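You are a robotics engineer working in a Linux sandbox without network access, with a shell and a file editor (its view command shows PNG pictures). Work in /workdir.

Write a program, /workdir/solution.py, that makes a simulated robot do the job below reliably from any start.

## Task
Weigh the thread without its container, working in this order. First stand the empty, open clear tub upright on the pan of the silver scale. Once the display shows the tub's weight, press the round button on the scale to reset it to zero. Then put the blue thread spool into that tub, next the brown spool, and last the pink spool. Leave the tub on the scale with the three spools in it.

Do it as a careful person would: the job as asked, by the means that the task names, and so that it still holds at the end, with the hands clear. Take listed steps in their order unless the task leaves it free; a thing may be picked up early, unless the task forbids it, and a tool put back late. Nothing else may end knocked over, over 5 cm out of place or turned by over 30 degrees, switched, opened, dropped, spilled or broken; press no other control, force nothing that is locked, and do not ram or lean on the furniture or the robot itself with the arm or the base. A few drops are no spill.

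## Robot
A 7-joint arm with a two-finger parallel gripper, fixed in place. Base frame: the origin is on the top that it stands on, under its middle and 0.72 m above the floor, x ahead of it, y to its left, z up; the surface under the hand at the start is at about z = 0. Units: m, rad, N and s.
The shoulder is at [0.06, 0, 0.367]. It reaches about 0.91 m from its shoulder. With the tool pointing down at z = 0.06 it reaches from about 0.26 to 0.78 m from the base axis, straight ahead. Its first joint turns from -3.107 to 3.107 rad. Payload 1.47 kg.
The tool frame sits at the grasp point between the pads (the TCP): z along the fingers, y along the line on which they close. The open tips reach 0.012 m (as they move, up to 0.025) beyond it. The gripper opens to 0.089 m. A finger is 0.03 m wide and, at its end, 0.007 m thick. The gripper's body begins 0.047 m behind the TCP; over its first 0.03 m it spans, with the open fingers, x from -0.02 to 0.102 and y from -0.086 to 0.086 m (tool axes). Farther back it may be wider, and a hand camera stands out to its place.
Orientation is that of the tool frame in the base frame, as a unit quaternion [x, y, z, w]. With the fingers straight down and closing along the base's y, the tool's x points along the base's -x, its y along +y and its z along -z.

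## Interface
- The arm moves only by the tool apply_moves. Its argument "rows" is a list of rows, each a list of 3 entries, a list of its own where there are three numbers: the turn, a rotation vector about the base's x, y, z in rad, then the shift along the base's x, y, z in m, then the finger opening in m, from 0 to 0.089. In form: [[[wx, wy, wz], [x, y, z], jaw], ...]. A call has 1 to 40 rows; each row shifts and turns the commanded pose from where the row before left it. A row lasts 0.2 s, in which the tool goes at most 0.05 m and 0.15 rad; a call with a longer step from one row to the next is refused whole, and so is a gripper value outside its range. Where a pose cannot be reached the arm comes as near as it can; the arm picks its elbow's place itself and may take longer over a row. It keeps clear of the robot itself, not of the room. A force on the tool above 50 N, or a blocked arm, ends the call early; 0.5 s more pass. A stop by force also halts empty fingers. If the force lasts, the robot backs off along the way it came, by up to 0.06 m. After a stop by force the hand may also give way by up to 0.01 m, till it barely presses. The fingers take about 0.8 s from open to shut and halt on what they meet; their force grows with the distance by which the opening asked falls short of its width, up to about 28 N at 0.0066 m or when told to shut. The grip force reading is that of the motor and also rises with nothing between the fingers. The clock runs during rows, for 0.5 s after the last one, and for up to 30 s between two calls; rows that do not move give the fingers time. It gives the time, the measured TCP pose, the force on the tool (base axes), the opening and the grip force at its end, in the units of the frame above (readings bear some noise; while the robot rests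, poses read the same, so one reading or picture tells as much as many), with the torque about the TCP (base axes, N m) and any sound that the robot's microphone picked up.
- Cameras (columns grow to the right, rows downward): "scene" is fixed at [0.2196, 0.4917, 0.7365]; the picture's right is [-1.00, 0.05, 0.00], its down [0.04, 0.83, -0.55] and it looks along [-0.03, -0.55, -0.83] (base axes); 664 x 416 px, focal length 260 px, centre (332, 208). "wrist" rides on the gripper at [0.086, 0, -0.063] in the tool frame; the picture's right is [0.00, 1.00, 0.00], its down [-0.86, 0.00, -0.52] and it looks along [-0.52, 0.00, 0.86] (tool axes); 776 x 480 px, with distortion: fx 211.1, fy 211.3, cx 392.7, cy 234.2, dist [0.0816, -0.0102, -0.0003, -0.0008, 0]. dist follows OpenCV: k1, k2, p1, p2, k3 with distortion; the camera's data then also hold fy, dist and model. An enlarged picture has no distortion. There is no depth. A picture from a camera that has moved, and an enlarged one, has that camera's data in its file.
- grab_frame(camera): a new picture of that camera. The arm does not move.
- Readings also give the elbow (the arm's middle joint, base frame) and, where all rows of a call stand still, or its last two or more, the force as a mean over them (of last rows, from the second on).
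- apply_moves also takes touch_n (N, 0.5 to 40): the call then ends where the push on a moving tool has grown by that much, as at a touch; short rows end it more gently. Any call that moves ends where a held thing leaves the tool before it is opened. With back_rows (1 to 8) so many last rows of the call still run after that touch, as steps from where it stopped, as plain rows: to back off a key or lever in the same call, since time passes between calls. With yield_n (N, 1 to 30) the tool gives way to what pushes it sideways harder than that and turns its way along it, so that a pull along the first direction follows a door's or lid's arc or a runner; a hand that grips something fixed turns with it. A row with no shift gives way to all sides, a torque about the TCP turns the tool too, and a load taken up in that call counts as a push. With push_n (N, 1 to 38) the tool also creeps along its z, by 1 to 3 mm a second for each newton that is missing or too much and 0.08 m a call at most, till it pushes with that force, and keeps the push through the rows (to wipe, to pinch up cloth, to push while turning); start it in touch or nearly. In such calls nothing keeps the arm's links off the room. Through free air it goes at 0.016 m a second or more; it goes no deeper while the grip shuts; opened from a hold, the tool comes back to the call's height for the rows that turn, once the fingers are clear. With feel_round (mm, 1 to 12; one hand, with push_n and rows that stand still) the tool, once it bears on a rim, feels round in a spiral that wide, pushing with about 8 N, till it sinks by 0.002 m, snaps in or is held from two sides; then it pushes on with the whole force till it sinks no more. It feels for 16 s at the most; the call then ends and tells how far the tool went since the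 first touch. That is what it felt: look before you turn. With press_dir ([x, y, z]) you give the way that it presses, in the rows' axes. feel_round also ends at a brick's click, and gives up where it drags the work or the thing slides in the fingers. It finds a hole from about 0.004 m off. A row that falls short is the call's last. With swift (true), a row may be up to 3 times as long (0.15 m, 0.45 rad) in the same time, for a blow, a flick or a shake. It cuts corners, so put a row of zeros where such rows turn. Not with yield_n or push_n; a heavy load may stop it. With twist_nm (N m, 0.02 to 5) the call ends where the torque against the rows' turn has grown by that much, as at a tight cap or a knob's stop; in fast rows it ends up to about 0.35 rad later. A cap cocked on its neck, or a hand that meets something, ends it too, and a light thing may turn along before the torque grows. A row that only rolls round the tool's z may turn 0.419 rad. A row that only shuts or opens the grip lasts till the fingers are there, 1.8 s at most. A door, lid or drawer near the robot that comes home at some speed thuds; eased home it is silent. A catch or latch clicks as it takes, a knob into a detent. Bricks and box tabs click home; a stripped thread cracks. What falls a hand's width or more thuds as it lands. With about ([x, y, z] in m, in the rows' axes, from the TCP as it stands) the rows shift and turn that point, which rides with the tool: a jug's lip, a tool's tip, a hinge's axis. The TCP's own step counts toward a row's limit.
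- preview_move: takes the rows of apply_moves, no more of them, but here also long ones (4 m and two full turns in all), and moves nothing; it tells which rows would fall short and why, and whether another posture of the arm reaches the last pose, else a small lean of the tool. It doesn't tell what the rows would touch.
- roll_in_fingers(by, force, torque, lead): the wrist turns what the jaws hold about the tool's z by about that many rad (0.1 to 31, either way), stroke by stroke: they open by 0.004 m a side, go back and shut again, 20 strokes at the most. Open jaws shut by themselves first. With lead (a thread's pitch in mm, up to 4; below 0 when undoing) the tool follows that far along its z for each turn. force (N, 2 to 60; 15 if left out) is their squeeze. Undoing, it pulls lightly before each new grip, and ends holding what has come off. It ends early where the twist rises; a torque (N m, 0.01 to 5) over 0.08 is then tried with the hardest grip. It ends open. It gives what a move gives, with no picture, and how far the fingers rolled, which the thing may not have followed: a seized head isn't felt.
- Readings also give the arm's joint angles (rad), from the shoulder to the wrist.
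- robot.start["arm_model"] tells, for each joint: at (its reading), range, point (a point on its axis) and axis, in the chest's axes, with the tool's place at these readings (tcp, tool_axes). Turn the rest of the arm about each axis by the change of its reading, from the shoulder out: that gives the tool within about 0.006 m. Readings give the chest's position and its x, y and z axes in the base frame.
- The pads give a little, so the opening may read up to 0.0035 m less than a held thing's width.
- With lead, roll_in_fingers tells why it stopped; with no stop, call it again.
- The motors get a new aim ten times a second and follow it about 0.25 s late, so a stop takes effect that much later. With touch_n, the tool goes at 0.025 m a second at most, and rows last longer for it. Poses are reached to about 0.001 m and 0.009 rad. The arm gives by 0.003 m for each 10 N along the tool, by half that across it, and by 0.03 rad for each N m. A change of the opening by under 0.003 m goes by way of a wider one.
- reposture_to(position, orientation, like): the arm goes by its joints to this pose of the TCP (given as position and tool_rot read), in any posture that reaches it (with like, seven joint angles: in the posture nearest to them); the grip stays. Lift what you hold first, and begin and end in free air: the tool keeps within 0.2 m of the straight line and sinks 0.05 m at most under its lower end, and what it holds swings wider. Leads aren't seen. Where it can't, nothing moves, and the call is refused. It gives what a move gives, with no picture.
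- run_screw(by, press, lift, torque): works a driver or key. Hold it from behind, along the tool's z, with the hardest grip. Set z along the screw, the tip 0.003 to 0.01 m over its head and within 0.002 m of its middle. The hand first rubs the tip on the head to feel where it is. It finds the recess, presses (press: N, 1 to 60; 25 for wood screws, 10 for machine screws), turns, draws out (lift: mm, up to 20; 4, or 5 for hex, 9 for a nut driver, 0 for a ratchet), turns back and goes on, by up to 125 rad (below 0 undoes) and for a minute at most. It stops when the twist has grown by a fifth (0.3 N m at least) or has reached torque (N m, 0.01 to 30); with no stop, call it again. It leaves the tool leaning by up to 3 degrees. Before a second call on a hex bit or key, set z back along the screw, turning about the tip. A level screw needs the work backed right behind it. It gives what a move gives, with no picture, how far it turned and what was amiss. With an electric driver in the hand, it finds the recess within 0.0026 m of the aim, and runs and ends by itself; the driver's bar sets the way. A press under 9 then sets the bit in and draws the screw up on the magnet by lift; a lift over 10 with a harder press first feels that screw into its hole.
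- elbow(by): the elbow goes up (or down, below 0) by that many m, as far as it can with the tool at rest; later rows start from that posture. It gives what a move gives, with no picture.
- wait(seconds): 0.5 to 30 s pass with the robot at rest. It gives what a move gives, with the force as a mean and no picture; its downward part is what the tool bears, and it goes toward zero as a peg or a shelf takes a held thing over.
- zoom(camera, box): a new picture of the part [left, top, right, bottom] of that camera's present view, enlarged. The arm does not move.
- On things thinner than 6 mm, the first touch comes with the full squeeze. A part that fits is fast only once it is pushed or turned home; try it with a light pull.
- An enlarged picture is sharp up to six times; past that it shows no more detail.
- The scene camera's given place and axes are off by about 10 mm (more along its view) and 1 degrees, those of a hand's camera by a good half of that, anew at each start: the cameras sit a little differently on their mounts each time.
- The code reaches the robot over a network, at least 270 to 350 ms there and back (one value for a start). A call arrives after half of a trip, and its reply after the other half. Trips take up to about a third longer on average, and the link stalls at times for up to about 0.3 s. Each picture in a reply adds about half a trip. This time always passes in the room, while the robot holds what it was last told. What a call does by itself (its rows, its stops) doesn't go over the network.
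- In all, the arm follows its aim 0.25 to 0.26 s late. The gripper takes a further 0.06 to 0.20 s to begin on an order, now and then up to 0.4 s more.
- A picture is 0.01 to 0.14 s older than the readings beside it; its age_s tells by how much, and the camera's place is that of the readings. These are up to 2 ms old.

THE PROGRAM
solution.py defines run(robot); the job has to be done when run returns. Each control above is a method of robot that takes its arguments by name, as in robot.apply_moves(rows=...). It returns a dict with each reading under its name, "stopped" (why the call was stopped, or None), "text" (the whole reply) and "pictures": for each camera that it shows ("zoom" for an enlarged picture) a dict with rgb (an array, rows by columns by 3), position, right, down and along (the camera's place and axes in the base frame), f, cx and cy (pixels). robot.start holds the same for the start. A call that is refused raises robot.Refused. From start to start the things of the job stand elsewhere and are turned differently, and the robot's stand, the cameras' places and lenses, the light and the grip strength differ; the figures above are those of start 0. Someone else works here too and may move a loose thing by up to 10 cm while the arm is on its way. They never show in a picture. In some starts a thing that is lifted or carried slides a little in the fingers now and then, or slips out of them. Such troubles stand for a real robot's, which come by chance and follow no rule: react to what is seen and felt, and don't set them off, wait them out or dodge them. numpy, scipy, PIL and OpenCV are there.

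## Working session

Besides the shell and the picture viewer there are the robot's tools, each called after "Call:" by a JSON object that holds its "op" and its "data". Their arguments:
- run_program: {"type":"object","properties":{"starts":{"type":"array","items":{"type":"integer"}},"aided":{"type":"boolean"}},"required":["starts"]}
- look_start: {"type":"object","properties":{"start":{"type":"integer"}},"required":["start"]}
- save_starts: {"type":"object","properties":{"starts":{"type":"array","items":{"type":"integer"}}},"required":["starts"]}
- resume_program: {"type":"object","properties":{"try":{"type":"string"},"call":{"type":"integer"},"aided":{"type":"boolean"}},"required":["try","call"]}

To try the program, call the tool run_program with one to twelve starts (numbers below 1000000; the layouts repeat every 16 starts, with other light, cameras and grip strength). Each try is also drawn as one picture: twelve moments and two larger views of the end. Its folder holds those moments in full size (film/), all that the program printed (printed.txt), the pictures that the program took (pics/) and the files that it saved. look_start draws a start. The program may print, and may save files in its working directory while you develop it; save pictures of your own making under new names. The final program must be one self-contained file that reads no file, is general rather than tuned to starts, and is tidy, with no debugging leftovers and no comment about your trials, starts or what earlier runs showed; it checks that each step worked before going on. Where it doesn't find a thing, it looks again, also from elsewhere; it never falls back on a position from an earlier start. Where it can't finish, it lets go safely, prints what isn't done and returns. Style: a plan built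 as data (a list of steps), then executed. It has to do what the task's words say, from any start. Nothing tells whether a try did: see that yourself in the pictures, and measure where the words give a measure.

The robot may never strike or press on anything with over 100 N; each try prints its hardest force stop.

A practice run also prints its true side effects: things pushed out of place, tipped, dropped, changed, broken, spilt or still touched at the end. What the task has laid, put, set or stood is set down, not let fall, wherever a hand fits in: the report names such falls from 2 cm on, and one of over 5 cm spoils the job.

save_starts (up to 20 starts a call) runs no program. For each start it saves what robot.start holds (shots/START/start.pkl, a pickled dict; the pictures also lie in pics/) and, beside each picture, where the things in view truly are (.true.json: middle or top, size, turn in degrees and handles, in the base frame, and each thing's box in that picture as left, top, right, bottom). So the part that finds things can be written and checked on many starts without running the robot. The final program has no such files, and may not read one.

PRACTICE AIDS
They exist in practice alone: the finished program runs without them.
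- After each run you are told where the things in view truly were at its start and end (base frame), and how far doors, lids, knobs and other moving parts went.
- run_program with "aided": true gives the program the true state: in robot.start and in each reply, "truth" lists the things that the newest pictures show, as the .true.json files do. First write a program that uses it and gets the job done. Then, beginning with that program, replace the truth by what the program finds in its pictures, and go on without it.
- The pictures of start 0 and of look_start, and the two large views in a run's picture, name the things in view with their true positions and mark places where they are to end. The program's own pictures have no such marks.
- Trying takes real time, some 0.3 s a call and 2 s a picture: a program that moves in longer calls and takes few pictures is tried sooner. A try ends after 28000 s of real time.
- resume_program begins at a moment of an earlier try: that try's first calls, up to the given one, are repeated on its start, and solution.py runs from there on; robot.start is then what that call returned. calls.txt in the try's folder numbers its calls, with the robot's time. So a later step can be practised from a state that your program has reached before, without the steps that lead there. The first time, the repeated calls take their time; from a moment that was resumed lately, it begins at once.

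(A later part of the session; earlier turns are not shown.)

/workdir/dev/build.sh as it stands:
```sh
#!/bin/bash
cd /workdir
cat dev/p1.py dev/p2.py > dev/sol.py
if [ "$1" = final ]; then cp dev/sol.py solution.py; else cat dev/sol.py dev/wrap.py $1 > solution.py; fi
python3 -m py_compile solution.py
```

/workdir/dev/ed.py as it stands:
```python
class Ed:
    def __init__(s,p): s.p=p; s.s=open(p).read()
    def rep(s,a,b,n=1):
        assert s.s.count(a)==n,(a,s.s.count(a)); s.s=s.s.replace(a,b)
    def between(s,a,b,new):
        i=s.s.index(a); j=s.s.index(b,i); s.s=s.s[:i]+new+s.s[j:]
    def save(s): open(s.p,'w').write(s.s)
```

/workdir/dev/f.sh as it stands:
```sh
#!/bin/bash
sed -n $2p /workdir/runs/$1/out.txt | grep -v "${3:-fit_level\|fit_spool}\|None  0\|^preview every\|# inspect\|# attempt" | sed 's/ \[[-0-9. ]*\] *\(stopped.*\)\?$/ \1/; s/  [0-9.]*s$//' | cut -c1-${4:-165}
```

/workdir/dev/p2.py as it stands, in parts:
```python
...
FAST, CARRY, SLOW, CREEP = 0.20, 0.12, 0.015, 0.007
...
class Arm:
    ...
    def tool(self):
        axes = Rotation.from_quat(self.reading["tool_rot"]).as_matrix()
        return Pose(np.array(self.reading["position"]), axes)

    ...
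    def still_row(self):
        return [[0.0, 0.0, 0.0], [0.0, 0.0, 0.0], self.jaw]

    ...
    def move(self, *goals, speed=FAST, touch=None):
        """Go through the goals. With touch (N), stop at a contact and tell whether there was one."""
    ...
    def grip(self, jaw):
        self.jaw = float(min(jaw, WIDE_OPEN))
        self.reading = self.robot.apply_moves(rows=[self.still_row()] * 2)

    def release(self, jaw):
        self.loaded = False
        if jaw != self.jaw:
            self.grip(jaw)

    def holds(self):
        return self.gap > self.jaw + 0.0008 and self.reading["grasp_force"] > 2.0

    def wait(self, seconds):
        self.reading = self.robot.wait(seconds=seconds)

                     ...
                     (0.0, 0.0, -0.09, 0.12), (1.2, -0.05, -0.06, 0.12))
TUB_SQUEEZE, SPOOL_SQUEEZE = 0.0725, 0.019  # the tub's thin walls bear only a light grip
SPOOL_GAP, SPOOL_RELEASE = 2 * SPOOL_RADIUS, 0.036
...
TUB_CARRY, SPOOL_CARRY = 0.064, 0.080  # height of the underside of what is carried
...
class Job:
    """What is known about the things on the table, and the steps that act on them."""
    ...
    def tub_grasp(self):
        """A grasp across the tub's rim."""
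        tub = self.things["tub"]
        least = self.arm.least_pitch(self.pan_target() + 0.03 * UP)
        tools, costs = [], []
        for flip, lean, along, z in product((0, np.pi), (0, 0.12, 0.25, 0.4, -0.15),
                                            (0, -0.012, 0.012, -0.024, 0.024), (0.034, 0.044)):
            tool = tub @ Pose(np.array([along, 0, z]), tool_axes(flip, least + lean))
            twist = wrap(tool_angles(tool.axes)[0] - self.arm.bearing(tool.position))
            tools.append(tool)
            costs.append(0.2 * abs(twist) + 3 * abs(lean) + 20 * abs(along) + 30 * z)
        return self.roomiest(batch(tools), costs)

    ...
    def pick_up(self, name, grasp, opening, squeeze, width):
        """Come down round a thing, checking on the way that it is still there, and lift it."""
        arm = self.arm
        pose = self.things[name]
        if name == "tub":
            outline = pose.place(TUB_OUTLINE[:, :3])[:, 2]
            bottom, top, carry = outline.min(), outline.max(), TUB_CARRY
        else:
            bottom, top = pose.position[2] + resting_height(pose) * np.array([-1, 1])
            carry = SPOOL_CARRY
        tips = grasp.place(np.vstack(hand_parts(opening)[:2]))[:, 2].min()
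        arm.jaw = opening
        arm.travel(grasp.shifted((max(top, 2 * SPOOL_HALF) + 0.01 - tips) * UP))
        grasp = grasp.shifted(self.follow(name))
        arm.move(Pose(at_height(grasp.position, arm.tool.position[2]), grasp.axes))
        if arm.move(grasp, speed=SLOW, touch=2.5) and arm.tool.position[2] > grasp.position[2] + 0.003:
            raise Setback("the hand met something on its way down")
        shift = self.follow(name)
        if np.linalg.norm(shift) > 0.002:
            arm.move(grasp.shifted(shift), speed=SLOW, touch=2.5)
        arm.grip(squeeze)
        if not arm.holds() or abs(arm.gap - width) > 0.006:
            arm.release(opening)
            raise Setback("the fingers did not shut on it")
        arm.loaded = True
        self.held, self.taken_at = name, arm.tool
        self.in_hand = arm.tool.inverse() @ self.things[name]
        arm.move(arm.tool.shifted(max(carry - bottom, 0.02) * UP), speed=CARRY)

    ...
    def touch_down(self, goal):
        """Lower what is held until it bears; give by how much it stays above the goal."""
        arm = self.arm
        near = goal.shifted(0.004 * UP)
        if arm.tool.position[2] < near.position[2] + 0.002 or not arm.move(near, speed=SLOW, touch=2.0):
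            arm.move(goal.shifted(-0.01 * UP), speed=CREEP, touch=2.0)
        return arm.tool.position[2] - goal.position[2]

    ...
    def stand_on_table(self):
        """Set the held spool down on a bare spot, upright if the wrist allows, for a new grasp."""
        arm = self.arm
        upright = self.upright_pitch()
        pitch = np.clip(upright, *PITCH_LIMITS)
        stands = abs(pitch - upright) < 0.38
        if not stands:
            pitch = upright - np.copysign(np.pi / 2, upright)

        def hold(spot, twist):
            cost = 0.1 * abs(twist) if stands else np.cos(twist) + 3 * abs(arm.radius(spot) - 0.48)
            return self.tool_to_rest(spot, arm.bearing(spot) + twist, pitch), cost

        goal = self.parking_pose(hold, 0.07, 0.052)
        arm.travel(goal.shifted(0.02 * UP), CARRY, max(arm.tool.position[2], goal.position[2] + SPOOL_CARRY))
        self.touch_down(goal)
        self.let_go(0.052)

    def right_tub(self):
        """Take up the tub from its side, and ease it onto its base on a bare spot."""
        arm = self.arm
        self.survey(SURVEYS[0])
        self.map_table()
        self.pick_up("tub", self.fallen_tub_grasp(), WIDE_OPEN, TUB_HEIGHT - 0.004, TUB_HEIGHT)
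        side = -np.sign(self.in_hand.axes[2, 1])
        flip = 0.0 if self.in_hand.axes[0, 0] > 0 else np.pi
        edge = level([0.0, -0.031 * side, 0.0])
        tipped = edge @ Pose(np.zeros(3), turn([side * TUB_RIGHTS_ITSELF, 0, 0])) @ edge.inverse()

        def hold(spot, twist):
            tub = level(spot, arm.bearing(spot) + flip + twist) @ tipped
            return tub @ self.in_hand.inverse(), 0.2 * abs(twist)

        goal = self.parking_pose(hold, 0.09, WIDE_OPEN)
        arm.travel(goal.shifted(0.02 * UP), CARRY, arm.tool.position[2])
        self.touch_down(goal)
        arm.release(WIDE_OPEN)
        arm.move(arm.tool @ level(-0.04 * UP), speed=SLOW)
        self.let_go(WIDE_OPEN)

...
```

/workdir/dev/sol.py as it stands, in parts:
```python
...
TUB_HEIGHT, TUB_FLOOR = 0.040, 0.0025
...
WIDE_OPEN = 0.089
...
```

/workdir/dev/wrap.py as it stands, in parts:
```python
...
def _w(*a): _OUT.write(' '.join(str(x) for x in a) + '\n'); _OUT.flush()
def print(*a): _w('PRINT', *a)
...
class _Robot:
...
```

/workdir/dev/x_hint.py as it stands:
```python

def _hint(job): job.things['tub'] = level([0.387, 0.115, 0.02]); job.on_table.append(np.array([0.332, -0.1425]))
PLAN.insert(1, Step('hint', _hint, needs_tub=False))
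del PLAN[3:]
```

View /tmp/a.png

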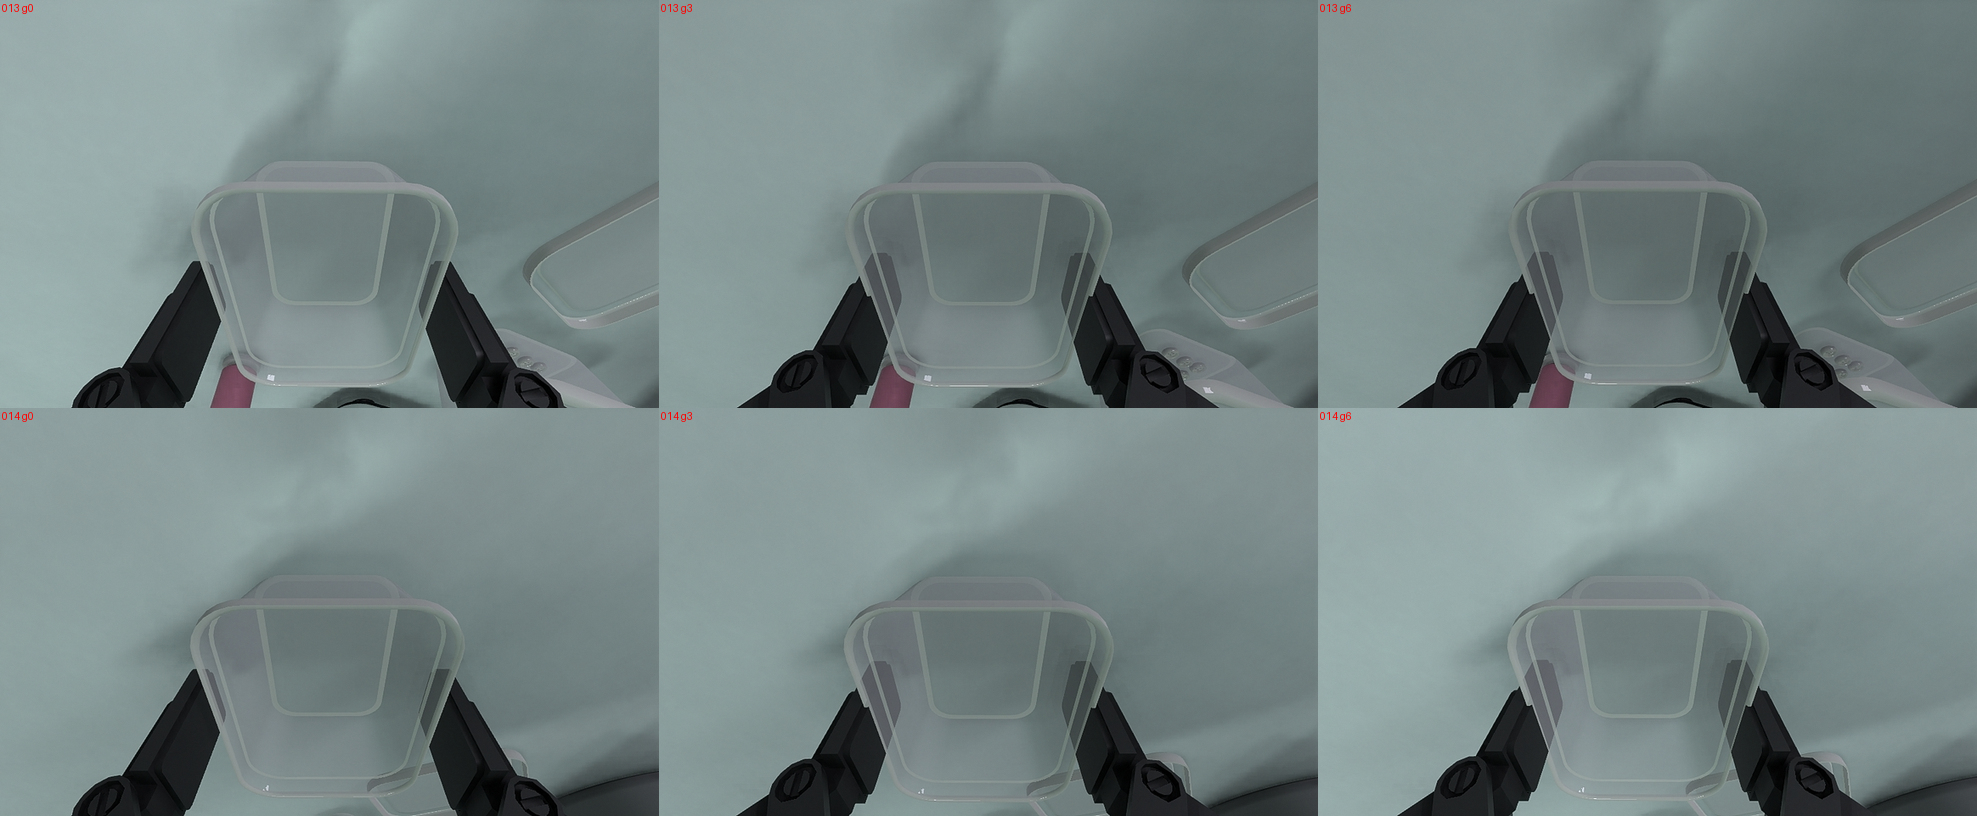

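```bash
cd /workdir && for r in 005_start13 005_start7; do grep "^apply" runs/$r/out.txt | grep -o "\] 0\.0[78][0-9]* [0-9.]*" | tr -d ']' | awk '{if($1<0.08) printf "%s/%s ",$1,$2; else if(p<0.08) printf "| "; p=$1}'; echo; done; cat > solution.py <<'EOF'
def run(robot):
    z=[0,0,0]
    def g(jaw):
        r=robot.apply_moves(rows=[[z,z,jaw]]*2)
        w=robot.wait(seconds=1.0)
        robot.apply_moves(rows=[[z,z,0.089]]*2)
        return f"{jaw}: {r['finger_gap']}/{r['grasp_force']} {w['finger_gap']}/{w['grasp_force']} fz{w['mean force'][2]}"+(' LEFT' if r['stopped'] else '')
    for jaw in (0.075,0.075,0.074,0.074,0.0735,0.073,0.0725,0.0725,0.0725,0.0725):
        print(g(jaw),'   probe',g(0.0755))
EOF
```

```text
| 0.0764/8.6 0.0761/8.1 0.073/0.0 0.073/0.0 | 0.0765/8.4 0.0759/8.2 0.0759/8.0 0.0759/7.6 0.0759/7.9 | 
| 0.0762/9.3 0.0762/8.9 0.0748/7.3 0.0748/6.8 0.0748/7.3 0.0753/7.2 | 0.0761/9.2 0.0755/9.3 0.0755/9.0 0.0755/8.3 0.0755/8.5 | 
```

Call:
{"op": "resume_program", "data": {"try": "008_start29", "call": 41, "aided": true}}

```text
start 29: the program ran to its end; ended at 188 s after 60 calls; force stops 0; side effects: sorting tub broken; picture: runs/015_start29/film.png
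truly, at the start (base frame, m): sorting tub middle [0.332, -0.141, 0.02], turned 14.0 degrees; scale pan top [0.333, 0.245, 0.018], turned 48.0 degrees; scale tare button middle [0.447, 0.217, 0.019], slid to -0.0 (shut 0.0, open 0.002); thread spool middle [0.516, 0.153, 0.022], turned 6.0 degrees; thread spool middle [0.605, 0.247, 0.022], turned -38.0 degrees; thread spool middle [0.448, 0.058, 0.022], turned 14.0 degrees; scale middle [0.347, 0.233, 0.009], turned 48.0 degrees; yellow lid middle [0.495, 0.424, 0.004], turned 49.0 degrees; top third notions cabinet drawer middle [0.197, 0.593, 0.248], slid to 0.0 (shut 0.0, open 0.125); top second notions cabinet drawer middle [0.129, 0.524, 0.248], slid to 0.0 (shut 0.0, open 0.125); 18 mm spare button middle [0.287, 0.612, 0.159], turned 133.0 degrees; 18 mm spare button middle [0.3, 0.625, 0.159], turned 79.0 degrees; top right notions cabinet drawer middle [0.266, 0.661, 0.248], slid to 0.0 (shut 0.0, open 0.125); 18 mm spare button middle [0.268, 0.629, 0.159], turned 88.0 degrees; second third notions cabinet drawer middle [0.197, 0.593, 0.175], slid to 0.0 (shut 0.0, open 0.125); second second notions cabinet drawer middle [0.129, 0.524, 0.175], slid to 0.0 (shut 0.0, open 0.125)
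truly, at the end (base frame, m): sorting tub middle [0.334, -0.141, 0.02], turned 14.0 degrees; thread spool middle [0.605, 0.247, 0.022], turned -38.0 degrees; sorting tub lid middle [0.205, -0.028, 0.004], turned 129.0 degrees; 11 mm shirt button middle [0.258, 0.062, 0.004], turned 49.0 degrees; 11 mm shirt button middle [0.265, 0.073, 0.004], turned 127.0 degrees; 11 mm shirt button middle [0.276, 0.083, 0.004], turned 94.0 degrees; 11 mm shirt button middle [0.244, 0.076, 0.004], turned 45.0 degrees; shirt button tub lid middle [0.255, 0.085, 0.039], turned 53.0 degrees; 11 mm shirt button middle [0.256, 0.084, 0.004], turned 111.0 degrees; shirt button tub middle [0.255, 0.085, 0.02], turned 53.0 degrees; 11 mm shirt button middle [0.263, 0.095, 0.004], turned 94.0 degrees; 11 mm shirt button middle [0.233, 0.086, 0.004], turned 48.0 degrees; 11 mm shirt button middle [0.242, 0.097, 0.004], turned 103.0 degrees; 11 mm shirt button middle [0.253, 0.107, 0.004], turned 135.0 degrees; scale middle [0.347, 0.233, 0.009], turned 48.0 degrees; 15 mm domed button middle [-0.068, -0.301, 0.007], turned 109.0 degrees
truly, parts that move: scale tare button slides from 0 (shut) to 2 (open) mm: -0 at the start, -0 to -0 on the way, -0 at the end; top third notions cabinet drawer slides from 0 (shut) to 125 (open) mm: 0 at the start, 0 to 0 on the way, 0 at the end; top second notions cabinet drawer slides from 0 (shut) to 125 (open) mm: 0 at the start, 0 to 0 on the way, 0 at the end; top right notions cabinet drawer slides from 0 (shut) to 125 (open) mm: 0 at the start, 0 to 0 on the way, 0 at the end; second third notions cabinet drawer slides from 0 (shut) to 125 (open) mm: 0 at the start, 0 to 0 on the way, 0 at the end; second second notions cabinet drawer slides from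 0 (shut) to 125 (open) mm: 0 at the start, 0 to 0 on the way, 0 at the end
0.075: 0.0759/3.6 0.0759/4.5 fz0.79    probe 0.0755: 0.076/2.0 0.076/2.1 fz0.18 LEFT
0.075: 0.0762/2.3 0.0762/2.6 fz1.17    probe 0.0755: 0.0756/1.0 0.0756/1.5 fz-0.25 LEFT
0.074: 0.0748/2.6 0.0752/2.7 fz1.89    probe 0.0755: 0.0759/0.8 0.0759/0.5 fz0.41
0.074: 0.0748/1.5 0.0748/1.9 fz0.02 LEFT    probe 0.0755: 0.0758/0.4 0.0758/0.1 fz0.08
0.0735: 0.0739/3.8 0.0739/3.8 fz1.66    probe 0.0755: 0.0754/0.6 0.0754/0.4 fz0.14
0.073: 0.074/3.9 0.074/3.8 fz2.96    probe 0.0755: 0.0756/0.7 0.0756/0.4 fz0.11
0.0725: 0.0739/4.2 0.0739/4.5 fz1.81    probe 0.0755: 0.0751/0.5 0.0751/1.2 fz0.22
0.0725: 0.0738/1.3 0.0733/1.5 fz0.67 LEFT    probe 0.0755: 0.0749/0.1 0.0749/0.0 fz-0.08
0.0725: 0.0755/0.1 0.0732/1.8 fz0.99 LEFT    probe 0.0755: 0.076/0.1 0.076/0.2 fz0.08
0.0725: 0.0746/0.1 0.0746/0.0 fz1.15 LEFT    probe 0.0755: 0.0759/0.0 0.0759/0.0 fz0.0
```

```bash
cd /workdir && cat > solution.py <<'EOF'
def run(robot):
    z=[0,0,0]
    def s(r): return f"{r['t']} {r['finger_gap']}/{r['grasp_force']}"+(' LEFT' if r['stopped'] else '')
    for k in range(8):
        r=robot.apply_moves(rows=[[z,z,0.0725]]*2)
        w=robot.wait(seconds=1.0)
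        o=robot.apply_moves(rows=[[z,z,0.089]]*2)
        print(s(r),'|',s(w),w['mean force'][2],'|',s(o))
    robot.apply_moves(rows=[[z,[0,0,0.02],0.089]]*4)
    for jaw in (0.06,0.05,0.04,0.03,0.02,0.01,0.087,0.0875):
        r=robot.apply_moves(rows=[[z,[0,0,0.002],jaw]])
        print(jaw,s(r),*['| '+s(robot.wait(seconds=0.5)) for _ in range(2)])
        robot.apply_moves(rows=[[z,z,0.089]]*4)
EOF
```

```text
(no output)
```

Call:
{"op": "resume_program", "data": {"try": "008_start29", "call": 41, "aided": true}}

```text
start 29: the program ran to its end; ended at 181 s after 57 calls; force stops 0; side effects: none; picture: runs/016_start29/film.png
truly, at the start (base frame, m): sorting tub middle [0.332, -0.141, 0.02], turned 14.0 degrees; scale pan top [0.333, 0.245, 0.018], turned 48.0 degrees; scale tare button middle [0.447, 0.217, 0.019], slid to -0.0 (shut 0.0, open 0.002); thread spool middle [0.516, 0.153, 0.022], turned 6.0 degrees; thread spool middle [0.605, 0.247, 0.022], turned -38.0 degrees; thread spool middle [0.448, 0.058, 0.022], turned 14.0 degrees; scale middle [0.347, 0.233, 0.009], turned 48.0 degrees; yellow lid middle [0.495, 0.424, 0.004], turned 49.0 degrees; top third notions cabinet drawer middle [0.197, 0.593, 0.248], slid to 0.0 (shut 0.0, open 0.125); top second notions cabinet drawer middle [0.129, 0.524, 0.248], slid to 0.0 (shut 0.0, open 0.125); 18 mm spare button middle [0.287, 0.612, 0.159], turned 133.0 degrees; 18 mm spare button middle [0.3, 0.625, 0.159], turned 79.0 degrees; top right notions cabinet drawer middle [0.266, 0.661, 0.248], slid to 0.0 (shut 0.0, open 0.125); 18 mm spare button middle [0.268, 0.629, 0.159], turned 88.0 degrees; second third notions cabinet drawer middle [0.197, 0.593, 0.175],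 slid to 0.0 (shut 0.0, open 0.125); second second notions cabinet drawer middle [0.129, 0.524, 0.175], slid to 0.0 (shut 0.0, open 0.125)
truly, at the end (base frame, m): sorting tub middle [0.337, -0.142, 0.02], turned 14.0 degrees; scale pan top [0.333, 0.245, 0.018], turned 48.0 degrees; thread spool middle [0.516, 0.153, 0.022], turned 6.0 degrees; thread spool middle [0.605, 0.247, 0.022], turned -38.0 degrees; sorting tub lid middle [0.205, -0.028, 0.004], turned 129.0 degrees; 11 mm shirt button middle [0.258, 0.062, 0.004], turned 49.0 degrees; shirt button tub lid middle [0.255, 0.085, 0.039], turned 53.0 degrees; 11 mm shirt button middle [0.265, 0.073, 0.004], turned 127.0 degrees; 11 mm shirt button middle [0.276, 0.083, 0.004], turned 94.0 degrees; shirt button tub middle [0.255, 0.085, 0.02], turned 53.0 degrees; 11 mm shirt button middle [0.244, 0.076, 0.004], turned 45.0 degrees; 11 mm shirt button middle [0.256, 0.084, 0.004], turned 111.0 degrees; 11 mm shirt button middle [0.263, 0.095, 0.004], turned 94.0 degrees; 11 mm shirt button middle [0.233, 0.086, 0.004], turned 48.0 degrees; 11 mm shirt button middle [0.242, 0.097, 0.004], turned 103.0 degrees; 11 mm shirt button middle [0.253, 0.107, 0.004], turned 135.0 degrees
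truly, parts that move: scale tare button slides from 0 (shut) to 2 (open) mm: -0 at the start, -0 to -0 on the way, -0 at the end; top third notions cabinet drawer slides from 0 (shut) to 125 (open) mm: 0 at the start, 0 to 0 on the way, 0 at the end; top second notions cabinet drawer slides from 0 (shut) to 125 (open) mm: 0 at the start, 0 to 0 on the way, 0 at the end; top right notions cabinet drawer slides from 0 (shut) to 125 (open) mm: 0 at the start, 0 to 0 on the way, 0 at the end; second third notions cabinet drawer slides from 0 (shut) to 125 (open) mm: 0 at the start, 0 to 0 on the way, 0 at the end; second second notions cabinet drawer slides from 0 (shut) to 125 (open) mm: 0 at the start, 0 to 0 on the way, 0 at the end
85.4 0.0754/11.6 | 87.2 0.0754/11.5 4.41 | 89.1 0.089/0.1
91.4 0.0761/11.3 | 93.2 0.0761/11.6 6.38 | 95.2 0.0886/0.0
97.4 0.0753/11.3 | 99.2 0.0753/11.7 4.1 | 101.2 0.0887/0.0
103.5 0.076/10.2 | 105.4 0.076/10.9 5.13 | 107.4 0.0889/0.0
109.7 0.076/12.0 | 111.5 0.076/11.4 5.94 | 113.6 0.0884/0.1
115.8 0.0756/11.4 | 117.6 0.0756/11.5 4.28 | 119.7 0.0883/0.1
121.8 0.076/12.2 | 123.6 0.076/11.7 6.22 | 125.6 0.0887/0.0
127.3 0.0758/11.5 | 129.1 0.0758/11.6 4.68 | 130.9 0.0887/0.0
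0.06 134.0 0.06/0.1 | 135.3 0.06/0.1 | 136.7 0.06/0.0
0.05 140.2 0.0499/0.1 | 141.5 0.0499/0.0 | 142.9 0.0499/0.0
0.04 146.0 0.0395/0.0 | 147.3 0.0395/0.0 | 148.6 0.0395/0.1
0.03 152.3 0.0296/0.1 | 153.7 0.0296/0.0 | 155.0 0.0296/0.1
0.02 158.7 0.02/0.0 | 160.0 0.02/0.0 | 161.3 0.02/0.0
0.01 165.2 0.0099/0.0 | 166.6 0.0099/0.0 | 167.9 0.0099/0.1
0.087 171.3 0.0885/0.1 | 172.6 0.0885/0.1 | 174.0 0.0885/0.0
0.0875 176.6 0.0885/0.1 | 177.9 0.0885/0.0 | 179.2 0.0885/0.1
```

```bash
cd /workdir && cat > solution.py <<'EOF'
def run(robot):
    z=[0,0,0]
    def s(r): return f"{r['t']} {r['finger_gap']}/{r['grasp_force']}"+(' LEFT' if r['stopped'] else '')
    for jaw in (0.075,0.075,0.0755,0.074,0.074,0.074,0.0735,0.0735,0.0735,0.073,0.073,0.0725):
        r=robot.apply_moves(rows=[[z,[0,0,0.002],jaw]]+[[z,z,jaw]]*3)
        w=robot.apply_moves(rows=[[z,z,jaw]]*3)
        o=robot.apply_moves(rows=[[z,z,0.089]]*2+[[z,[0,0,0.0345-w['position'][2]],0.089]])
        print(jaw,s(r),'|',s(w),w['mean force'][2],w['position'][2],'|',s(o))
EOF
```

```text
(no output)
```

Call:
{"op": "resume_program", "data": {"try": "008_start29", "call": 41, "aided": true}}

```text
start 29: the program ran to its end; ended at 146 s after 36 calls; force stops 0; side effects: none; picture: runs/017_start29/film.png
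truly, at the start (base frame, m): sorting tub middle [0.332, -0.141, 0.02], turned 14.0 degrees; scale pan top [0.333, 0.245, 0.018], turned 48.0 degrees; scale tare button middle [0.447, 0.217, 0.019], slid to -0.0 (shut 0.0, open 0.002); thread spool middle [0.516, 0.153, 0.022], turned 6.0 degrees; thread spool middle [0.605, 0.247, 0.022], turned -38.0 degrees; thread spool middle [0.448, 0.058, 0.022], turned 14.0 degrees; scale middle [0.347, 0.233, 0.009], turned 48.0 degrees; yellow lid middle [0.495, 0.424, 0.004], turned 49.0 degrees; top third notions cabinet drawer middle [0.197, 0.593, 0.248], slid to 0.0 (shut 0.0, open 0.125); top second notions cabinet drawer middle [0.129, 0.524, 0.248], slid to 0.0 (shut 0.0, open 0.125); 18 mm spare button middle [0.287, 0.612, 0.159], turned 133.0 degrees; 18 mm spare button middle [0.3, 0.625, 0.159], turned 79.0 degrees; top right notions cabinet drawer middle [0.266, 0.661, 0.248], slid to 0.0 (shut 0.0, open 0.125); 18 mm spare button middle [0.268, 0.629, 0.159], turned 88.0 degrees; second third notions cabinet drawer middle [0.197, 0.593, 0.175], slid to 0.0 (shut 0.0, open 0.125); second second notions cabinet drawer middle [0.129, 0.524, 0.175], slid to 0.0 (shut 0.0, open 0.125)
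truly, at the end (base frame, m): sorting tub middle [0.332, -0.139, 0.02], turned 14.0 degrees; thread spool middle [0.605, 0.247, 0.022], turned -38.0 degrees; sorting tub lid middle [0.205, -0.028, 0.004], turned 129.0 degrees; 11 mm shirt button middle [0.258, 0.062, 0.004], turned 49.0 degrees; 11 mm shirt button middle [0.265, 0.073, 0.004], turned 127.0 degrees; 11 mm shirt button middle [0.276, 0.083, 0.004], turned 94.0 degrees; 11 mm shirt button middle [0.244, 0.076, 0.004], turned 45.0 degrees; shirt button tub lid middle [0.255, 0.085, 0.039], turned 53.0 degrees; 11 mm shirt button middle [0.256, 0.084, 0.004], turned 111.0 degrees; shirt button tub middle [0.255, 0.085, 0.02], turned 53.0 degrees; 11 mm shirt button middle [0.263, 0.095, 0.004], turned 94.0 degrees; 11 mm shirt button middle [0.233, 0.086, 0.004], turned 48.0 degrees; 11 mm shirt button middle [0.242, 0.097, 0.004], turned 103.0 degrees; 11 mm shirt button middle [0.253, 0.107, 0.004], turned 135.0 degrees; scale middle [0.347, 0.233, 0.009], turned 48.0 degrees; 15 mm domed button middle [-0.068, -0.301, 0.007], turned 109.0 degrees
truly, parts that move: scale tare button slides from 0 (shut) to 2 (open) mm: -0 at the start, -0 to -0 on the way, -0 at the end; top third notions cabinet drawer slides from 0 (shut) to 125 (open) mm: 0 at the start, 0 to 0 on the way, 0 at the end; top second notions cabinet drawer slides from 0 (shut) to 125 (open) mm: 0 at the start, 0 to 0 on the way, 0 at the end; top right notions cabinet drawer slides from 0 (shut) to 125 (open) mm: 0 at the start, 0 to 0 on the way, 0 at the end; second third notions cabinet drawer slides from 0 (shut) to 125 (open) mm: 0 at the start, 0 to 0 on the way, 0 at the end; second second notions cabinet drawer slides from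 0 (shut) to 125 (open) mm: 0 at the start, 0 to 0 on the way, 0 at the end
0.075 85.7 0.0766/6.7 | 87.1 0.0766/6.6 3.48 0.0372 | 88.8 0.0888/0.1
0.075 90.9 0.0771/6.2 | 92.3 0.0771/5.9 0.95 0.0361 | 94.1 0.0888/0.1
0.0755 95.7 0.0771/4.6 | 97.1 0.0771/4.1 0.83 0.0368 | 98.9 0.0885/0.0
0.074 101.1 0.0761/6.6 | 102.5 0.0761/6.8 0.61 0.0367 | 104.1 0.0885/0.1
0.074 106.2 0.0761/6.9 | 107.7 0.0761/7.0 0.6 0.0355 | 109.5 0.0885/0.1
0.074 111.6 0.0764/7.2 | 113.0 0.0764/6.7 0.5 0.0372 | 114.7 0.0886/0.0
0.0735 116.8 0.0758/8.6 | 118.2 0.0758/8.9 0.69 0.0371 | 120.2 0.0889/0.0
0.0735 122.3 0.0758/8.3 | 123.8 0.0758/8.7 3.55 0.036 | 125.6 0.089/0.0
0.0735 127.8 0.0759/8.6 | 129.2 0.0759/8.9 2.93 0.036 | 130.8 0.0887/0.1
0.073 132.9 0.0758/9.1 | 134.3 0.0758/9.3 0.84 0.0365 | 136.2 0.0888/0.1
0.073 138.3 0.0758/8.8 | 139.7 0.0758/9.1 -0.17 0.0368 | 141.5 0.0888/0.1
0.0725 143.1 0.0757/11.6 | 144.5 0.0757/11.5 3.34 0.0374 | 146.2 0.0884/0.1
```

```bash
cd /workdir && cat > /tmp/e.py <<'EOF'
from ed import Ed
e=Ed('dev/p2.py')
e.rep('''    def release(self, jaw):
''','''    def grip_lightly(self, jaw):
        """Shut while rising a little: a row that stands still forces the fingers to their aim."""
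        self.jaw = float(jaw)
        rising = [[0.0, 0.0, 0.0], [0.0, 0.0, 0.002], self.jaw]
        self.reading = self.robot.apply_moves(rows=[rising] + [self.still_row()] * 5)

    def release(self, jaw):
''')
e.rep('TUB_SQUEEZE, SPOOL_SQUEEZE = 0.0725, 0.019','TUB_SQUEEZE, SPOOL_SQUEEZE = 0.073, 0.019')
e.rep('''            bottom, top, carry = outline.min(), outline.max(), TUB_CARRY
''','''            bottom, top = outline.min(), outline.max()
            carry, shut = TUB_CARRY, arm.grip_lightly
''')
e.rep('''            carry = SPOOL_CARRY
''','''            carry, shut = SPOOL_CARRY, arm.grip
''')
e.rep('''        arm.grip(squeeze)
''','''        shut(squeeze)
''')
e.rep('TUB_HEIGHT - 0.004, TUB_HEIGHT)','TUB_HEIGHT - 0.0035, TUB_HEIGHT)')
e.rep('(0.034, 0.044)):','(0.032, 0.042)):')
e.save()
EOF
PYTHONPATH=dev python3 /tmp/e.py; bash dev/build.sh dev/x_hint.py
```

```text
(no output)
```

Call:
{"op": "resume_program", "data": {"try": "008_start29", "call": 49, "aided": true}}

```text
start 29: the program ran to its end; ended at 243 s after 72 calls; force stops 0; side effects: none; picture: runs/018_start29/film.png
truly, at the start (base frame, m): sorting tub middle [0.332, -0.141, 0.02], turned 14.0 degrees; scale pan top [0.333, 0.245, 0.018], turned 48.0 degrees; scale tare button middle [0.447, 0.217, 0.019], slid to -0.0 (shut 0.0, open 0.002); thread spool middle [0.516, 0.153, 0.022], turned 6.0 degrees; thread spool middle [0.605, 0.247, 0.022], turned -38.0 degrees; thread spool middle [0.448, 0.058, 0.022], turned 14.0 degrees; scale middle [0.347, 0.233, 0.009], turned 48.0 degrees; yellow lid middle [0.495, 0.424, 0.004], turned 49.0 degrees; top third notions cabinet drawer middle [0.197, 0.593, 0.248], slid to 0.0 (shut 0.0, open 0.125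); top second notions cabinet drawer middle [0.129, 0.524, 0.248], slid to 0.0 (shut 0.0, open 0.125); 18 mm spare button middle [0.287, 0.612, 0.159], turned 133.0 degrees; 18 mm spare button middle [0.3, 0.625, 0.159], turned 79.0 degrees; top right notions cabinet drawer middle [0.266, 0.661, 0.248], slid to 0.0 (shut 0.0, open 0.125); 18 mm spare button middle [0.268, 0.629, 0.159], turned 88.0 degrees; second third notions cabinet drawer middle [0.197, 0.593, 0.175], slid to 0.0 (shut 0.0, open 0.125); second second notions cabinet drawer middle [0.129, 0.524, 0.175], slid to 0.0 (shut 0.0, open 0.125)
truly, at the end (base frame, m): sorting tub middle [0.33, 0.243, 0.038], turned 131.0 degrees; scale pan top [0.333, 0.245, 0.018], turned 48.0 degrees; scale tare button middle [0.447, 0.217, 0.019], slid to -0.0 (shut 0.0, open 0.002); thread spool middle [0.516, 0.153, 0.022], turned 6.0 degrees; thread spool middle [0.605, 0.247, 0.022], turned -38.0 degrees; thread spool middle [0.45, 0.057, 0.022], turned 14.0 degrees; 20 mm spare flower button middle [0.113, 0.435, 0.159], turned 111.0 degrees; 20 mm spare flower button middle [0.098, 0.419, 0.159], turned 84.0 degrees; 20 mm spare flower button middle [0.08, 0.402, 0.159], turned 117.0 degrees; scale middle [0.347, 0.233, 0.009], turned 48.0 degrees; 20 mm spare flower button middle [0.095, 0.454, 0.159], turned 103.0 degrees; 20 mm spare flower button middle [0.077, 0.438, 0.159], turned 111.0 degrees; 20 mm spare domed button middle [0.114, 0.434, 0.086], turned 49.0 degrees; 20 mm spare domed button middle [0.097, 0.418, 0.086], turned 79.0 degrees; second left notions cabinet drawer middle [0.06, 0.456, 0.175], slid to 0.0 (shut 0.0, open 0.125); shirt button tub lid middle [0.255, 0.085, 0.039], turned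 53.0 degrees
truly, parts that move: scale tare button slides from 0 (shut) to 2 (open) mm: -0 at the start, -0 to -0 on the way, -0 at the end; top third notions cabinet drawer slides from 0 (shut) to 125 (open) mm: 0 at the start, 0 to 0 on the way, 0 at the end; top second notions cabinet drawer slides from 0 (shut) to 125 (open) mm: 0 at the start, 0 to 0 on the way, 0 at the end; top right notions cabinet drawer slides from 0 (shut) to 125 (open) mm: 0 at the start, 0 to 0 on the way, 0 at the end; second third notions cabinet drawer slides from 0 (shut) to 125 (open) mm: 0 at the start, 0 to 0 on the way, 0 at the end; second second notions cabinet drawer slides from 0 (shut) to 125 (open) mm: 0 at the start, 0 to 0 on the way, 0 at the end; second left notions cabinet drawer slides from 0 (shut) to 125 (open) mm: 0 at the start, 0 to 0 on the way, 0 at the end
```

```bash
cd /workdir && bash dev/f.sh 018_start29 58,150 "fit_level\|fit_spool\|fit_lean" 150
```

```text
 # recognise_spool (pink, (V11, V12), [0.387 0.115 0.02 ]) -> <[0.4509 0.0552 0.0207] y0 t0> ERR [ 0.9 -1.8 -1.3] tilt 0 0.1s
apply 154.8 9  [0.4732, 0.2796, 0.3201] [34. 26.  0.] 0.0888 0.0 
apply 158.1 10  [0.6401, 0.059, 0.3195] [ 6. 32. -0.] 0.0888 0.0 
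apply 161.6 11  [0.4893, -0.2074, 0.3193] [-26.  20.  -0.] 0.0888 0.0 
apply 164.5 8  [0.3107, -0.2597, 0.3188] [-46.   9.  -0.] 0.0888 0.0 
apply 167.6 9  [0.4315, -0.0167, 0.3233] [-3.  9. -0.] 0.0888 0.0 
 # fallen_tub_grasp () -> <[0.3774 0.0652 0.069 ] y14 t11>
apply 171.4 10  [0.374, 0.0639, 0.1076] [ 14.  -0. -11.] 0.0888 0.0 
 # follow (tub) -> [-0.0007  0.0009  0.    ] ERR [ 0.5 -0.4 -0.4] tilt 80 0.1s
apply 173.3 3  [0.3781, 0.0663, 0.1077] [ 14.   0. -11.] 0.0888 0.1 
apply 177.1 15 2.5 [0.3776, 0.0675, 0.0689] [ 14.   0. -11.] 0.0888 0.1 
 # follow (tub) -> [ 0.0024 -0.0008  0.    ] ERR [ 2.6 -1.3 -0.4] tilt 80 0.1s
apply 179.1 3 2.5 [0.3788, 0.0663, 0.0691] [ 14.  -0. -11.] 0.0888 0.1 
apply 182.0 6  [0.3792, 0.065, 0.0705] [ 14.  -0. -11.] 0.038 4.4 
apply 183.8 5  [0.3797, 0.0654, 0.1357] [ 14.  -0. -11.] 0.038 5.3 
 # parking_pose (<function Job.right_tub.<locals>.hold at 0x7f10fd27a700>, 0.090, 0.089) -> <[ 0.3812 -0.053   0.0604] y-99 t48>
apply 189.8 24  [0.3819, -0.053, 0.0808] [-99.  -1. -48.] 0.0375 3.5 
apply 192.2 8 2.0 [0.378, -0.0541, 0.0649] [-99.  -1. -48.] 0.0375 2.7 
apply 195.7 13 2.0 [0.3832, -0.0523, 0.0508] [-99.  -0. -47.] 0.0369 1.0 
 ! touch_down it slipped out of the fingers
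PRINT stand the tub on the pan: it slipped out of the fingers
apply 197.7 6  [0.3826, -0.0527, 0.1238] [-99.  -0. -47.] 0.0369 1.7 
apply 199.5 2  [0.3827, -0.0526, 0.1236] [-99.  -0. -47.] 0.0887 0.0 
apply 203.8 17  [0.3409, -0.1258, 0.1359] [-24.   0.  -0.] 0.0887 0.1 
apply 206.5 7  [0.3671, 0.0305, 0.1363] [ 6. -0.  0.] 0.0887 0.1 
 # recognise_tub ((V20, V21), [ 0.3832 -0.0523  0.0215], 0.150) -> <[ 0.3749 -0.0484  0.    ] y110 t0> ERR [ 0.9 -1.4  0. ] tilt 0 0.8s
 # recognise_spool (pink, (V20, V21), [ 0.3832 -0.0523  0.0215]) -> <[0.4499 0.0552 0.0206] y0 t0> ERR [-0.1 -1.8 -1.4] tilt 0 0.2s
 # tub_grasp () -> <[ 0.3749 -0.0484  0.032 ] y-70 t0>
apply 212.3 16  [0.3739, -0.0497, 0.0637] [-69.  -0.   0.] 0.0887 0.0 
 # follow (tub) -> [-0.0011  0.0005  0.    ] ERR [-0.2 -1.  -0. ] tilt 0 0.1s
apply 214.3 3  [0.3736, -0.0481, 0.0634] [-69.  -0.  -0.] 0.0887 0.0 
apply 217.7 13 2.5 [0.3751, -0.0467, 0.0325] [-70.  -0.  -0.] 0.0887 0.1 
 # follow (tub) -> [-0.0006 -0.0014  0.    ] ERR [-0.8 -2.3 -0. ] tilt 0 0.1s
apply 220.2 6  [0.3742, -0.0463, 0.0351] [-70.  -0.   0.] 0.0742 3.0 
apply 222.1 5  [0.3741, -0.0474, 0.0983] [-70.   0.   0.] 0.0742 3.0 
apply 227.3 22  [0.3316, 0.2444, 0.0727] [41. -0.  0.] 0.0742 3.0 
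apply 229.8 8 2.0 [0.3291, 0.2427, 0.0576] [41. -0.  0.] 0.0742 3.0 stopped in row 8: the force on the tool changed by 
 # touch_down (<[0.3311 0.2433 0.0531] y41 t0>) -> 0.005
apply 231.4 2  [0.3293, 0.2427, 0.0576] [41. -0.  0.] 0.0889 0.2 
apply 233.9 8  [0.3292, 0.2429, 0.1247] [41. -0.  0.] 0.0889 0.1 
apply 235.7 5  [0.363, 0.1631, 0.1346] [29.  0.  0.] 0.0889 0.2 
apply 238.4 7  [0.2566, 0.2814, 0.1361] [55.  0. -0.] 0.0889 0.0 
 # recognise_tub ((V24, V25), [0.3322 0.2429 0.0225], 0.150) -> <[0.3308 0.2415 0.018 ] y41 t0> ERR [ 0.8 -1.5  0. ] tilt 0 0.8s
apply 240.7 1  [0.2567, 0.2814, 0.1361] [55.  0. -0.] 0.0889 0.0 
apply 242.6 5  [0.2564, 0.2848, 0.2206] [55.  0. -0.] 0.0889 0.1 
```

```bash
cd /workdir && cat > /tmp/e.py <<'EOF'
from ed import Ed
e=Ed('dev/p2.py')
e.rep('WIDE_OPEN, TUB_HEIGHT - 0.0035, TUB_HEIGHT)','0.062, TUB_HEIGHT - 0.0035, TUB_HEIGHT)')
e.rep('''        """Shut while rising a little: a row that stands still forces the fingers to their aim."""
''','''        """Shut from close by, and while rising: a still row forces the fingers to their aim."""
        if self.jaw > jaw + 0.018:
            self.grip(jaw + 0.011)
''')
e.rep('''        return self.gap > self.jaw + 0.0008 and self.reading["grasp_force"] > 2.0
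''','''        return self.gap > 0.01 and self.reading["grasp_force"] > 0.8
''')
e.rep('''        self.touch_down(goal)
        arm.release(WIDE_OPEN)
''','''        arm.move(goal, speed=SLOW, touch=2.0)
        arm.release(WIDE_OPEN)
''')
e.save()
EOF
PYTHONPATH=dev python3 /tmp/e.py; bash dev/build.sh dev/x_hint.py
```

```text
(no output)
```

Call:
{"op": "resume_program", "data": {"try": "008_start29", "call": 49, "aided": true}}

```text
start 29: the program ran to its end; ended at 246 s after 73 calls; force stops 0; side effects: none; picture: runs/019_start29/film.png
truly, at the start (base frame, m): sorting tub middle [0.332, -0.141, 0.02], turned 14.0 degrees; scale pan top [0.333, 0.245, 0.018], turned 48.0 degrees; scale tare button middle [0.447, 0.217, 0.019], slid to -0.0 (shut 0.0, open 0.002); thread spool middle [0.516, 0.153, 0.022], turned 6.0 degrees; thread spool middle [0.605, 0.247, 0.022], turned -38.0 degrees; thread spool middle [0.448, 0.058, 0.022], turned 14.0 degrees; scale middle [0.347, 0.233, 0.009], turned 48.0 degrees; yellow lid middle [0.495, 0.424, 0.004], turned 49.0 degrees; top third notions cabinet drawer middle [0.197, 0.593, 0.248], slid to 0.0 (shut 0.0, open 0.125); top second notions cabinet drawer middle [0.129, 0.524, 0.248], slid to 0.0 (shut 0.0, open 0.125); 18 mm spare button middle [0.287, 0.612, 0.159], turned 133.0 degrees; 18 mm spare button middle [0.3, 0.625, 0.159], turned 79.0 degrees; top right notions cabinet drawer middle [0.266, 0.661, 0.248], slid to 0.0 (shut 0.0, open 0.125); 18 mm spare button middle [0.268, 0.629, 0.159], turned 88.0 degrees; second third notions cabinet drawer middle [0.197, 0.593, 0.175], slid to 0.0 (shut 0.0, open 0.125); second second notions cabinet drawer middle [0.129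, 0.524, 0.175], slid to 0.0 (shut 0.0, open 0.125)
truly, at the end (base frame, m): sorting tub middle [0.337, 0.242, 0.038], turned 131.0 degrees; scale pan top [0.333, 0.245, 0.018], turned 48.0 degrees; scale tare button middle [0.447, 0.217, 0.019], slid to -0.0 (shut 0.0, open 0.002); thread spool middle [0.516, 0.153, 0.022], turned 6.0 degrees; thread spool middle [0.605, 0.247, 0.022], turned -38.0 degrees; thread spool middle [0.45, 0.057, 0.022], turned 14.0 degrees; 20 mm spare flower button middle [0.113, 0.435, 0.159], turned 111.0 degrees; 20 mm spare flower button middle [0.098, 0.419, 0.159], turned 84.0 degrees; 20 mm spare flower button middle [0.08, 0.402, 0.159], turned 117.0 degrees; scale middle [0.347, 0.233, 0.009], turned 48.0 degrees; 20 mm spare flower button middle [0.095, 0.454, 0.159], turned 103.0 degrees; 20 mm spare flower button middle [0.077, 0.438, 0.159], turned 111.0 degrees; 20 mm spare domed button middle [0.114, 0.434, 0.086], turned 49.0 degrees; 20 mm spare domed button middle [0.097, 0.418, 0.086], turned 79.0 degrees; second left notions cabinet drawer middle [0.06, 0.456, 0.175], slid to 0.0 (shut 0.0, open 0.125); shirt button tub lid middle [0.255, 0.085, 0.039], turned 53.0 degrees
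truly, parts that move: scale tare button slides from 0 (shut) to 2 (open) mm: -0 at the start, -0 to -0 on the way, -0 at the end; top third notions cabinet drawer slides from 0 (shut) to 125 (open) mm: 0 at the start, 0 to 0 on the way, 0 at the end; top second notions cabinet drawer slides from 0 (shut) to 125 (open) mm: 0 at the start, 0 to 0 on the way, 0 at the end; top right notions cabinet drawer slides from 0 (shut) to 125 (open) mm: 0 at the start, 0 to 0 on the way, 0 at the end; second third notions cabinet drawer slides from 0 (shut) to 125 (open) mm: 0 at the start, 0 to 0 on the way, 0 at the end; second second notions cabinet drawer slides from 0 (shut) to 125 (open) mm: 0 at the start, 0 to 0 on the way, 0 at the end; second left notions cabinet drawer slides from 0 (shut) to 125 (open) mm: 0 at the start, 0 to 0 on the way, 0 at the end
```

```bash
cd /workdir && bash dev/f.sh 019_start29 64,150 "fit_level\|fit_spool\|fit_lean" 150
```

```text
apply 154.8 9  [0.4727, 0.2796, 0.3201] [35. 26.  0.] 0.0888 0.0 
apply 158.1 10  [0.6404, 0.0597, 0.3191] [ 6. 31.  0.] 0.0888 0.0 
apply 161.6 11  [0.4897, -0.2073, 0.3189] [-26.  20.   0.] 0.0888 0.0 
apply 164.5 8  [0.3106, -0.2601, 0.3188] [-46.   8.  -0.] 0.0888 0.0 
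apply 167.6 9  [0.4314, -0.016, 0.3234] [-3.  9.  0.] 0.0888 0.0 
 # fallen_tub_grasp () -> <[0.3776 0.0653 0.069 ] y14 t11>
apply 171.4 10  [0.374, 0.0633, 0.1136] [ 14.   0. -11.] 0.0616 0.1 
 # follow (tub) -> [-0.0008  0.0008  0.    ] ERR [ 0.4 -0.4 -0.4] tilt 80 0.1s
apply 173.3 3  [0.3778, 0.0666, 0.1137] [ 14.   0. -11.] 0.0616 0.0 
apply 177.5 17 2.5 [0.3782, 0.0676, 0.0684] [ 14.  -0. -11.] 0.0616 0.0 
 # follow (tub) -> [ 0.0025 -0.0006  0.    ] ERR [ 2.7 -1.  -0.4] tilt 80 0.1s
apply 179.5 3 2.5 [0.3797, 0.0661, 0.0696] [ 14.  -0. -11.] 0.0616 0.0 
apply 181.2 2  [0.3792, 0.0663, 0.0689] [ 14.  -0. -11.] 0.0474 0.0 
apply 183.2 6  [0.3795, 0.0661, 0.0706] [ 14.  -0. -11.] 0.0379 5.9 
apply 185.0 5  [0.379, 0.065, 0.1362] [ 14.  -0. -11.] 0.0379 6.0 
 # parking_pose (<function Job.right_tub.<locals>.hold at 0x7f0f93a76700>, 0.090, 0.089) -> <[ 0.3819 -0.0534  0.06  ] y-99 t48>
apply 190.9 24  [0.3823, -0.0527, 0.0796] [-99.  -0. -48.] 0.0379 5.5 
apply 193.5 9 2.0 [0.3806, -0.0531, 0.0608] [-99.  -1. -48.] 0.0379 6.0 
apply 195.3 2  [0.3807, -0.0531, 0.0608] [-99.  -1. -48.] 0.0887 0.1 
apply 199.3 16  [0.4097, -0.0575, 0.0862] [-99.  -1. -48.] 0.0887 0.0 
apply 201.3 6  [0.4097, -0.0572, 0.1253] [-99.  -1. -48.] 0.0887 0.1 
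apply 205.2 15  [0.3535, -0.1278, 0.1348] [-23.   0.   0.] 0.0887 0.1 
apply 207.9 7  [0.3801, 0.0268, 0.1363] [ 5. -0. -0.] 0.0887 0.0 
 # recognise_tub ((V20, V21), [ 0.3959 -0.0546  0.047 ], 0.150) -> <[ 0.3747 -0.0502  0.    ] y81 t0> ERR [ 0.7 -1.2 -0. ] tilt 0 0.7s
 # recognise_spool (pink, (V20, V21), [ 0.3959 -0.0546  0.047 ]) -> <[0.4503 0.0552 0.0207] y0 t0> ERR [ 0.3 -1.8 -1.3] tilt 0 0.2s
 # tub_grasp () -> <[ 0.3747 -0.0502  0.032 ] y-99 t0>
apply 214.7 21  [0.3747, -0.0468, 0.065] [-99.   0.   0.] 0.0887 0.1 
 # follow (tub) -> [-0.0008  0.0005  0.    ] ERR [-0.1 -0.7 -0. ] tilt 0 0.1s
apply 216.7 3  [0.3744, -0.0511, 0.0637] [-99.   0.   0.] 0.0887 0.1 
apply 220.1 13 2.5 [0.3735, -0.0519, 0.0317] [-99.  -0.   0.] 0.0887 0.1 
 # follow (tub) -> [-0.0001 -0.0007  0.    ] ERR [-0.2 -1.4 -0. ] tilt 0 0.1s
apply 223.2 6  [0.3732, -0.0521, 0.0341] [-99.  -0.  -0.] 0.0745 3.9 stopped in row 6: the held thing left the tool; th 
apply 225.1 5  [0.3726, -0.0512, 0.0973] [-99.  -0.  -0.] 0.074 3.2 
apply 231.1 26  [0.3341, 0.2427, 0.0723] [41. -0. -0.] 0.074 2.5 
apply 233.7 8 2.0 [0.3389, 0.2451, 0.0559] [41. -0. -0.] 0.074 2.2 stopped in row 8: the force on the tool changed by 
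 # touch_down (<[0.3359 0.2444 0.0521] y41 t0>) -> 0.004
apply 235.3 2  [0.3391, 0.2451, 0.056] [41. -0. -0.] 0.0889 0.0 
apply 237.7 8  [0.3383, 0.2444, 0.1259] [41. -0. -0.] 0.0889 0.0 
apply 239.5 5  [0.3687, 0.1652, 0.1346] [28.  0.  0.] 0.0889 0.1 
apply 242.2 7  [0.2649, 0.2854, 0.1365] [55. -0. -0.] 0.0889 0.1 
 # recognise_tub ((V24, V25), [0.3373 0.2441 0.0218], 0.150) -> <[0.3381 0.2408 0.018 ] y42 t0> ERR [ 1.1 -1.2 -0. ] tilt 0 0.7s
apply 244.4 1  [0.2649, 0.2854, 0.1364] [54. -0. -0.] 0.0889 0.1 
apply 246.3 5  [0.263, 0.2858, 0.22] [54. -0. -0.] 0.0889 0.0 
```

```bash
cd /workdir && cat > /tmp/e.py <<'EOF'
from ed import Ed
e=Ed('dev/p2.py')
e.rep('''        """Shut from close by, and while rising: a still row forces the fingers to their aim."""
''','''        """Shut from close by, rising a little so that the swinging fingers press nothing down."""
''')
e.save()
EOF
PYTHONPATH=dev python3 /tmp/e.py
cat > dev/x_slip.py <<'EOF'

_get = _Robot.__getattr__; _S = {}
_init = Job.__init__
def _i(self, robot): _S['job'] = self; _S['rng'] = np.random.default_rng(int(abs(robot.start['pictures']['wrist']['f']) * 1e4)); _S['n'] = {}; _init(self, robot)
Job.__init__ = _i
def _g(self, n):
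    f = _get(self, n)
    def h(**k):
        job = _S['job']
        if n == 'apply_moves' and job.arm.loaded and len(k['rows']) > 4 and job.arm.tool.position[2] > 0.09 and not _S['n'].get(job.held):
            i = _S['rng'].geometric(0.02 if job.held == 'tub' else 0.05)
            if i < len(k['rows']) - 1:
                _S['n'][job.held] = 1
                rows = k['rows'][:i] + [[r[0], r[1], min(r[2] + 0.016, 0.089)] for r in k['rows'][i:i + 3]]
                f(**dict(k, rows=rows)); _w('PRINT emulated slip', job.held)
                return dict(f(rows=[job.arm.still_row()]), stopped='emulated')
        return f(**k)
    return h
_Robot.__getattr__ = _g
EOF
bash dev/build.sh dev/x_slip.py
```

```text
(no output)
```

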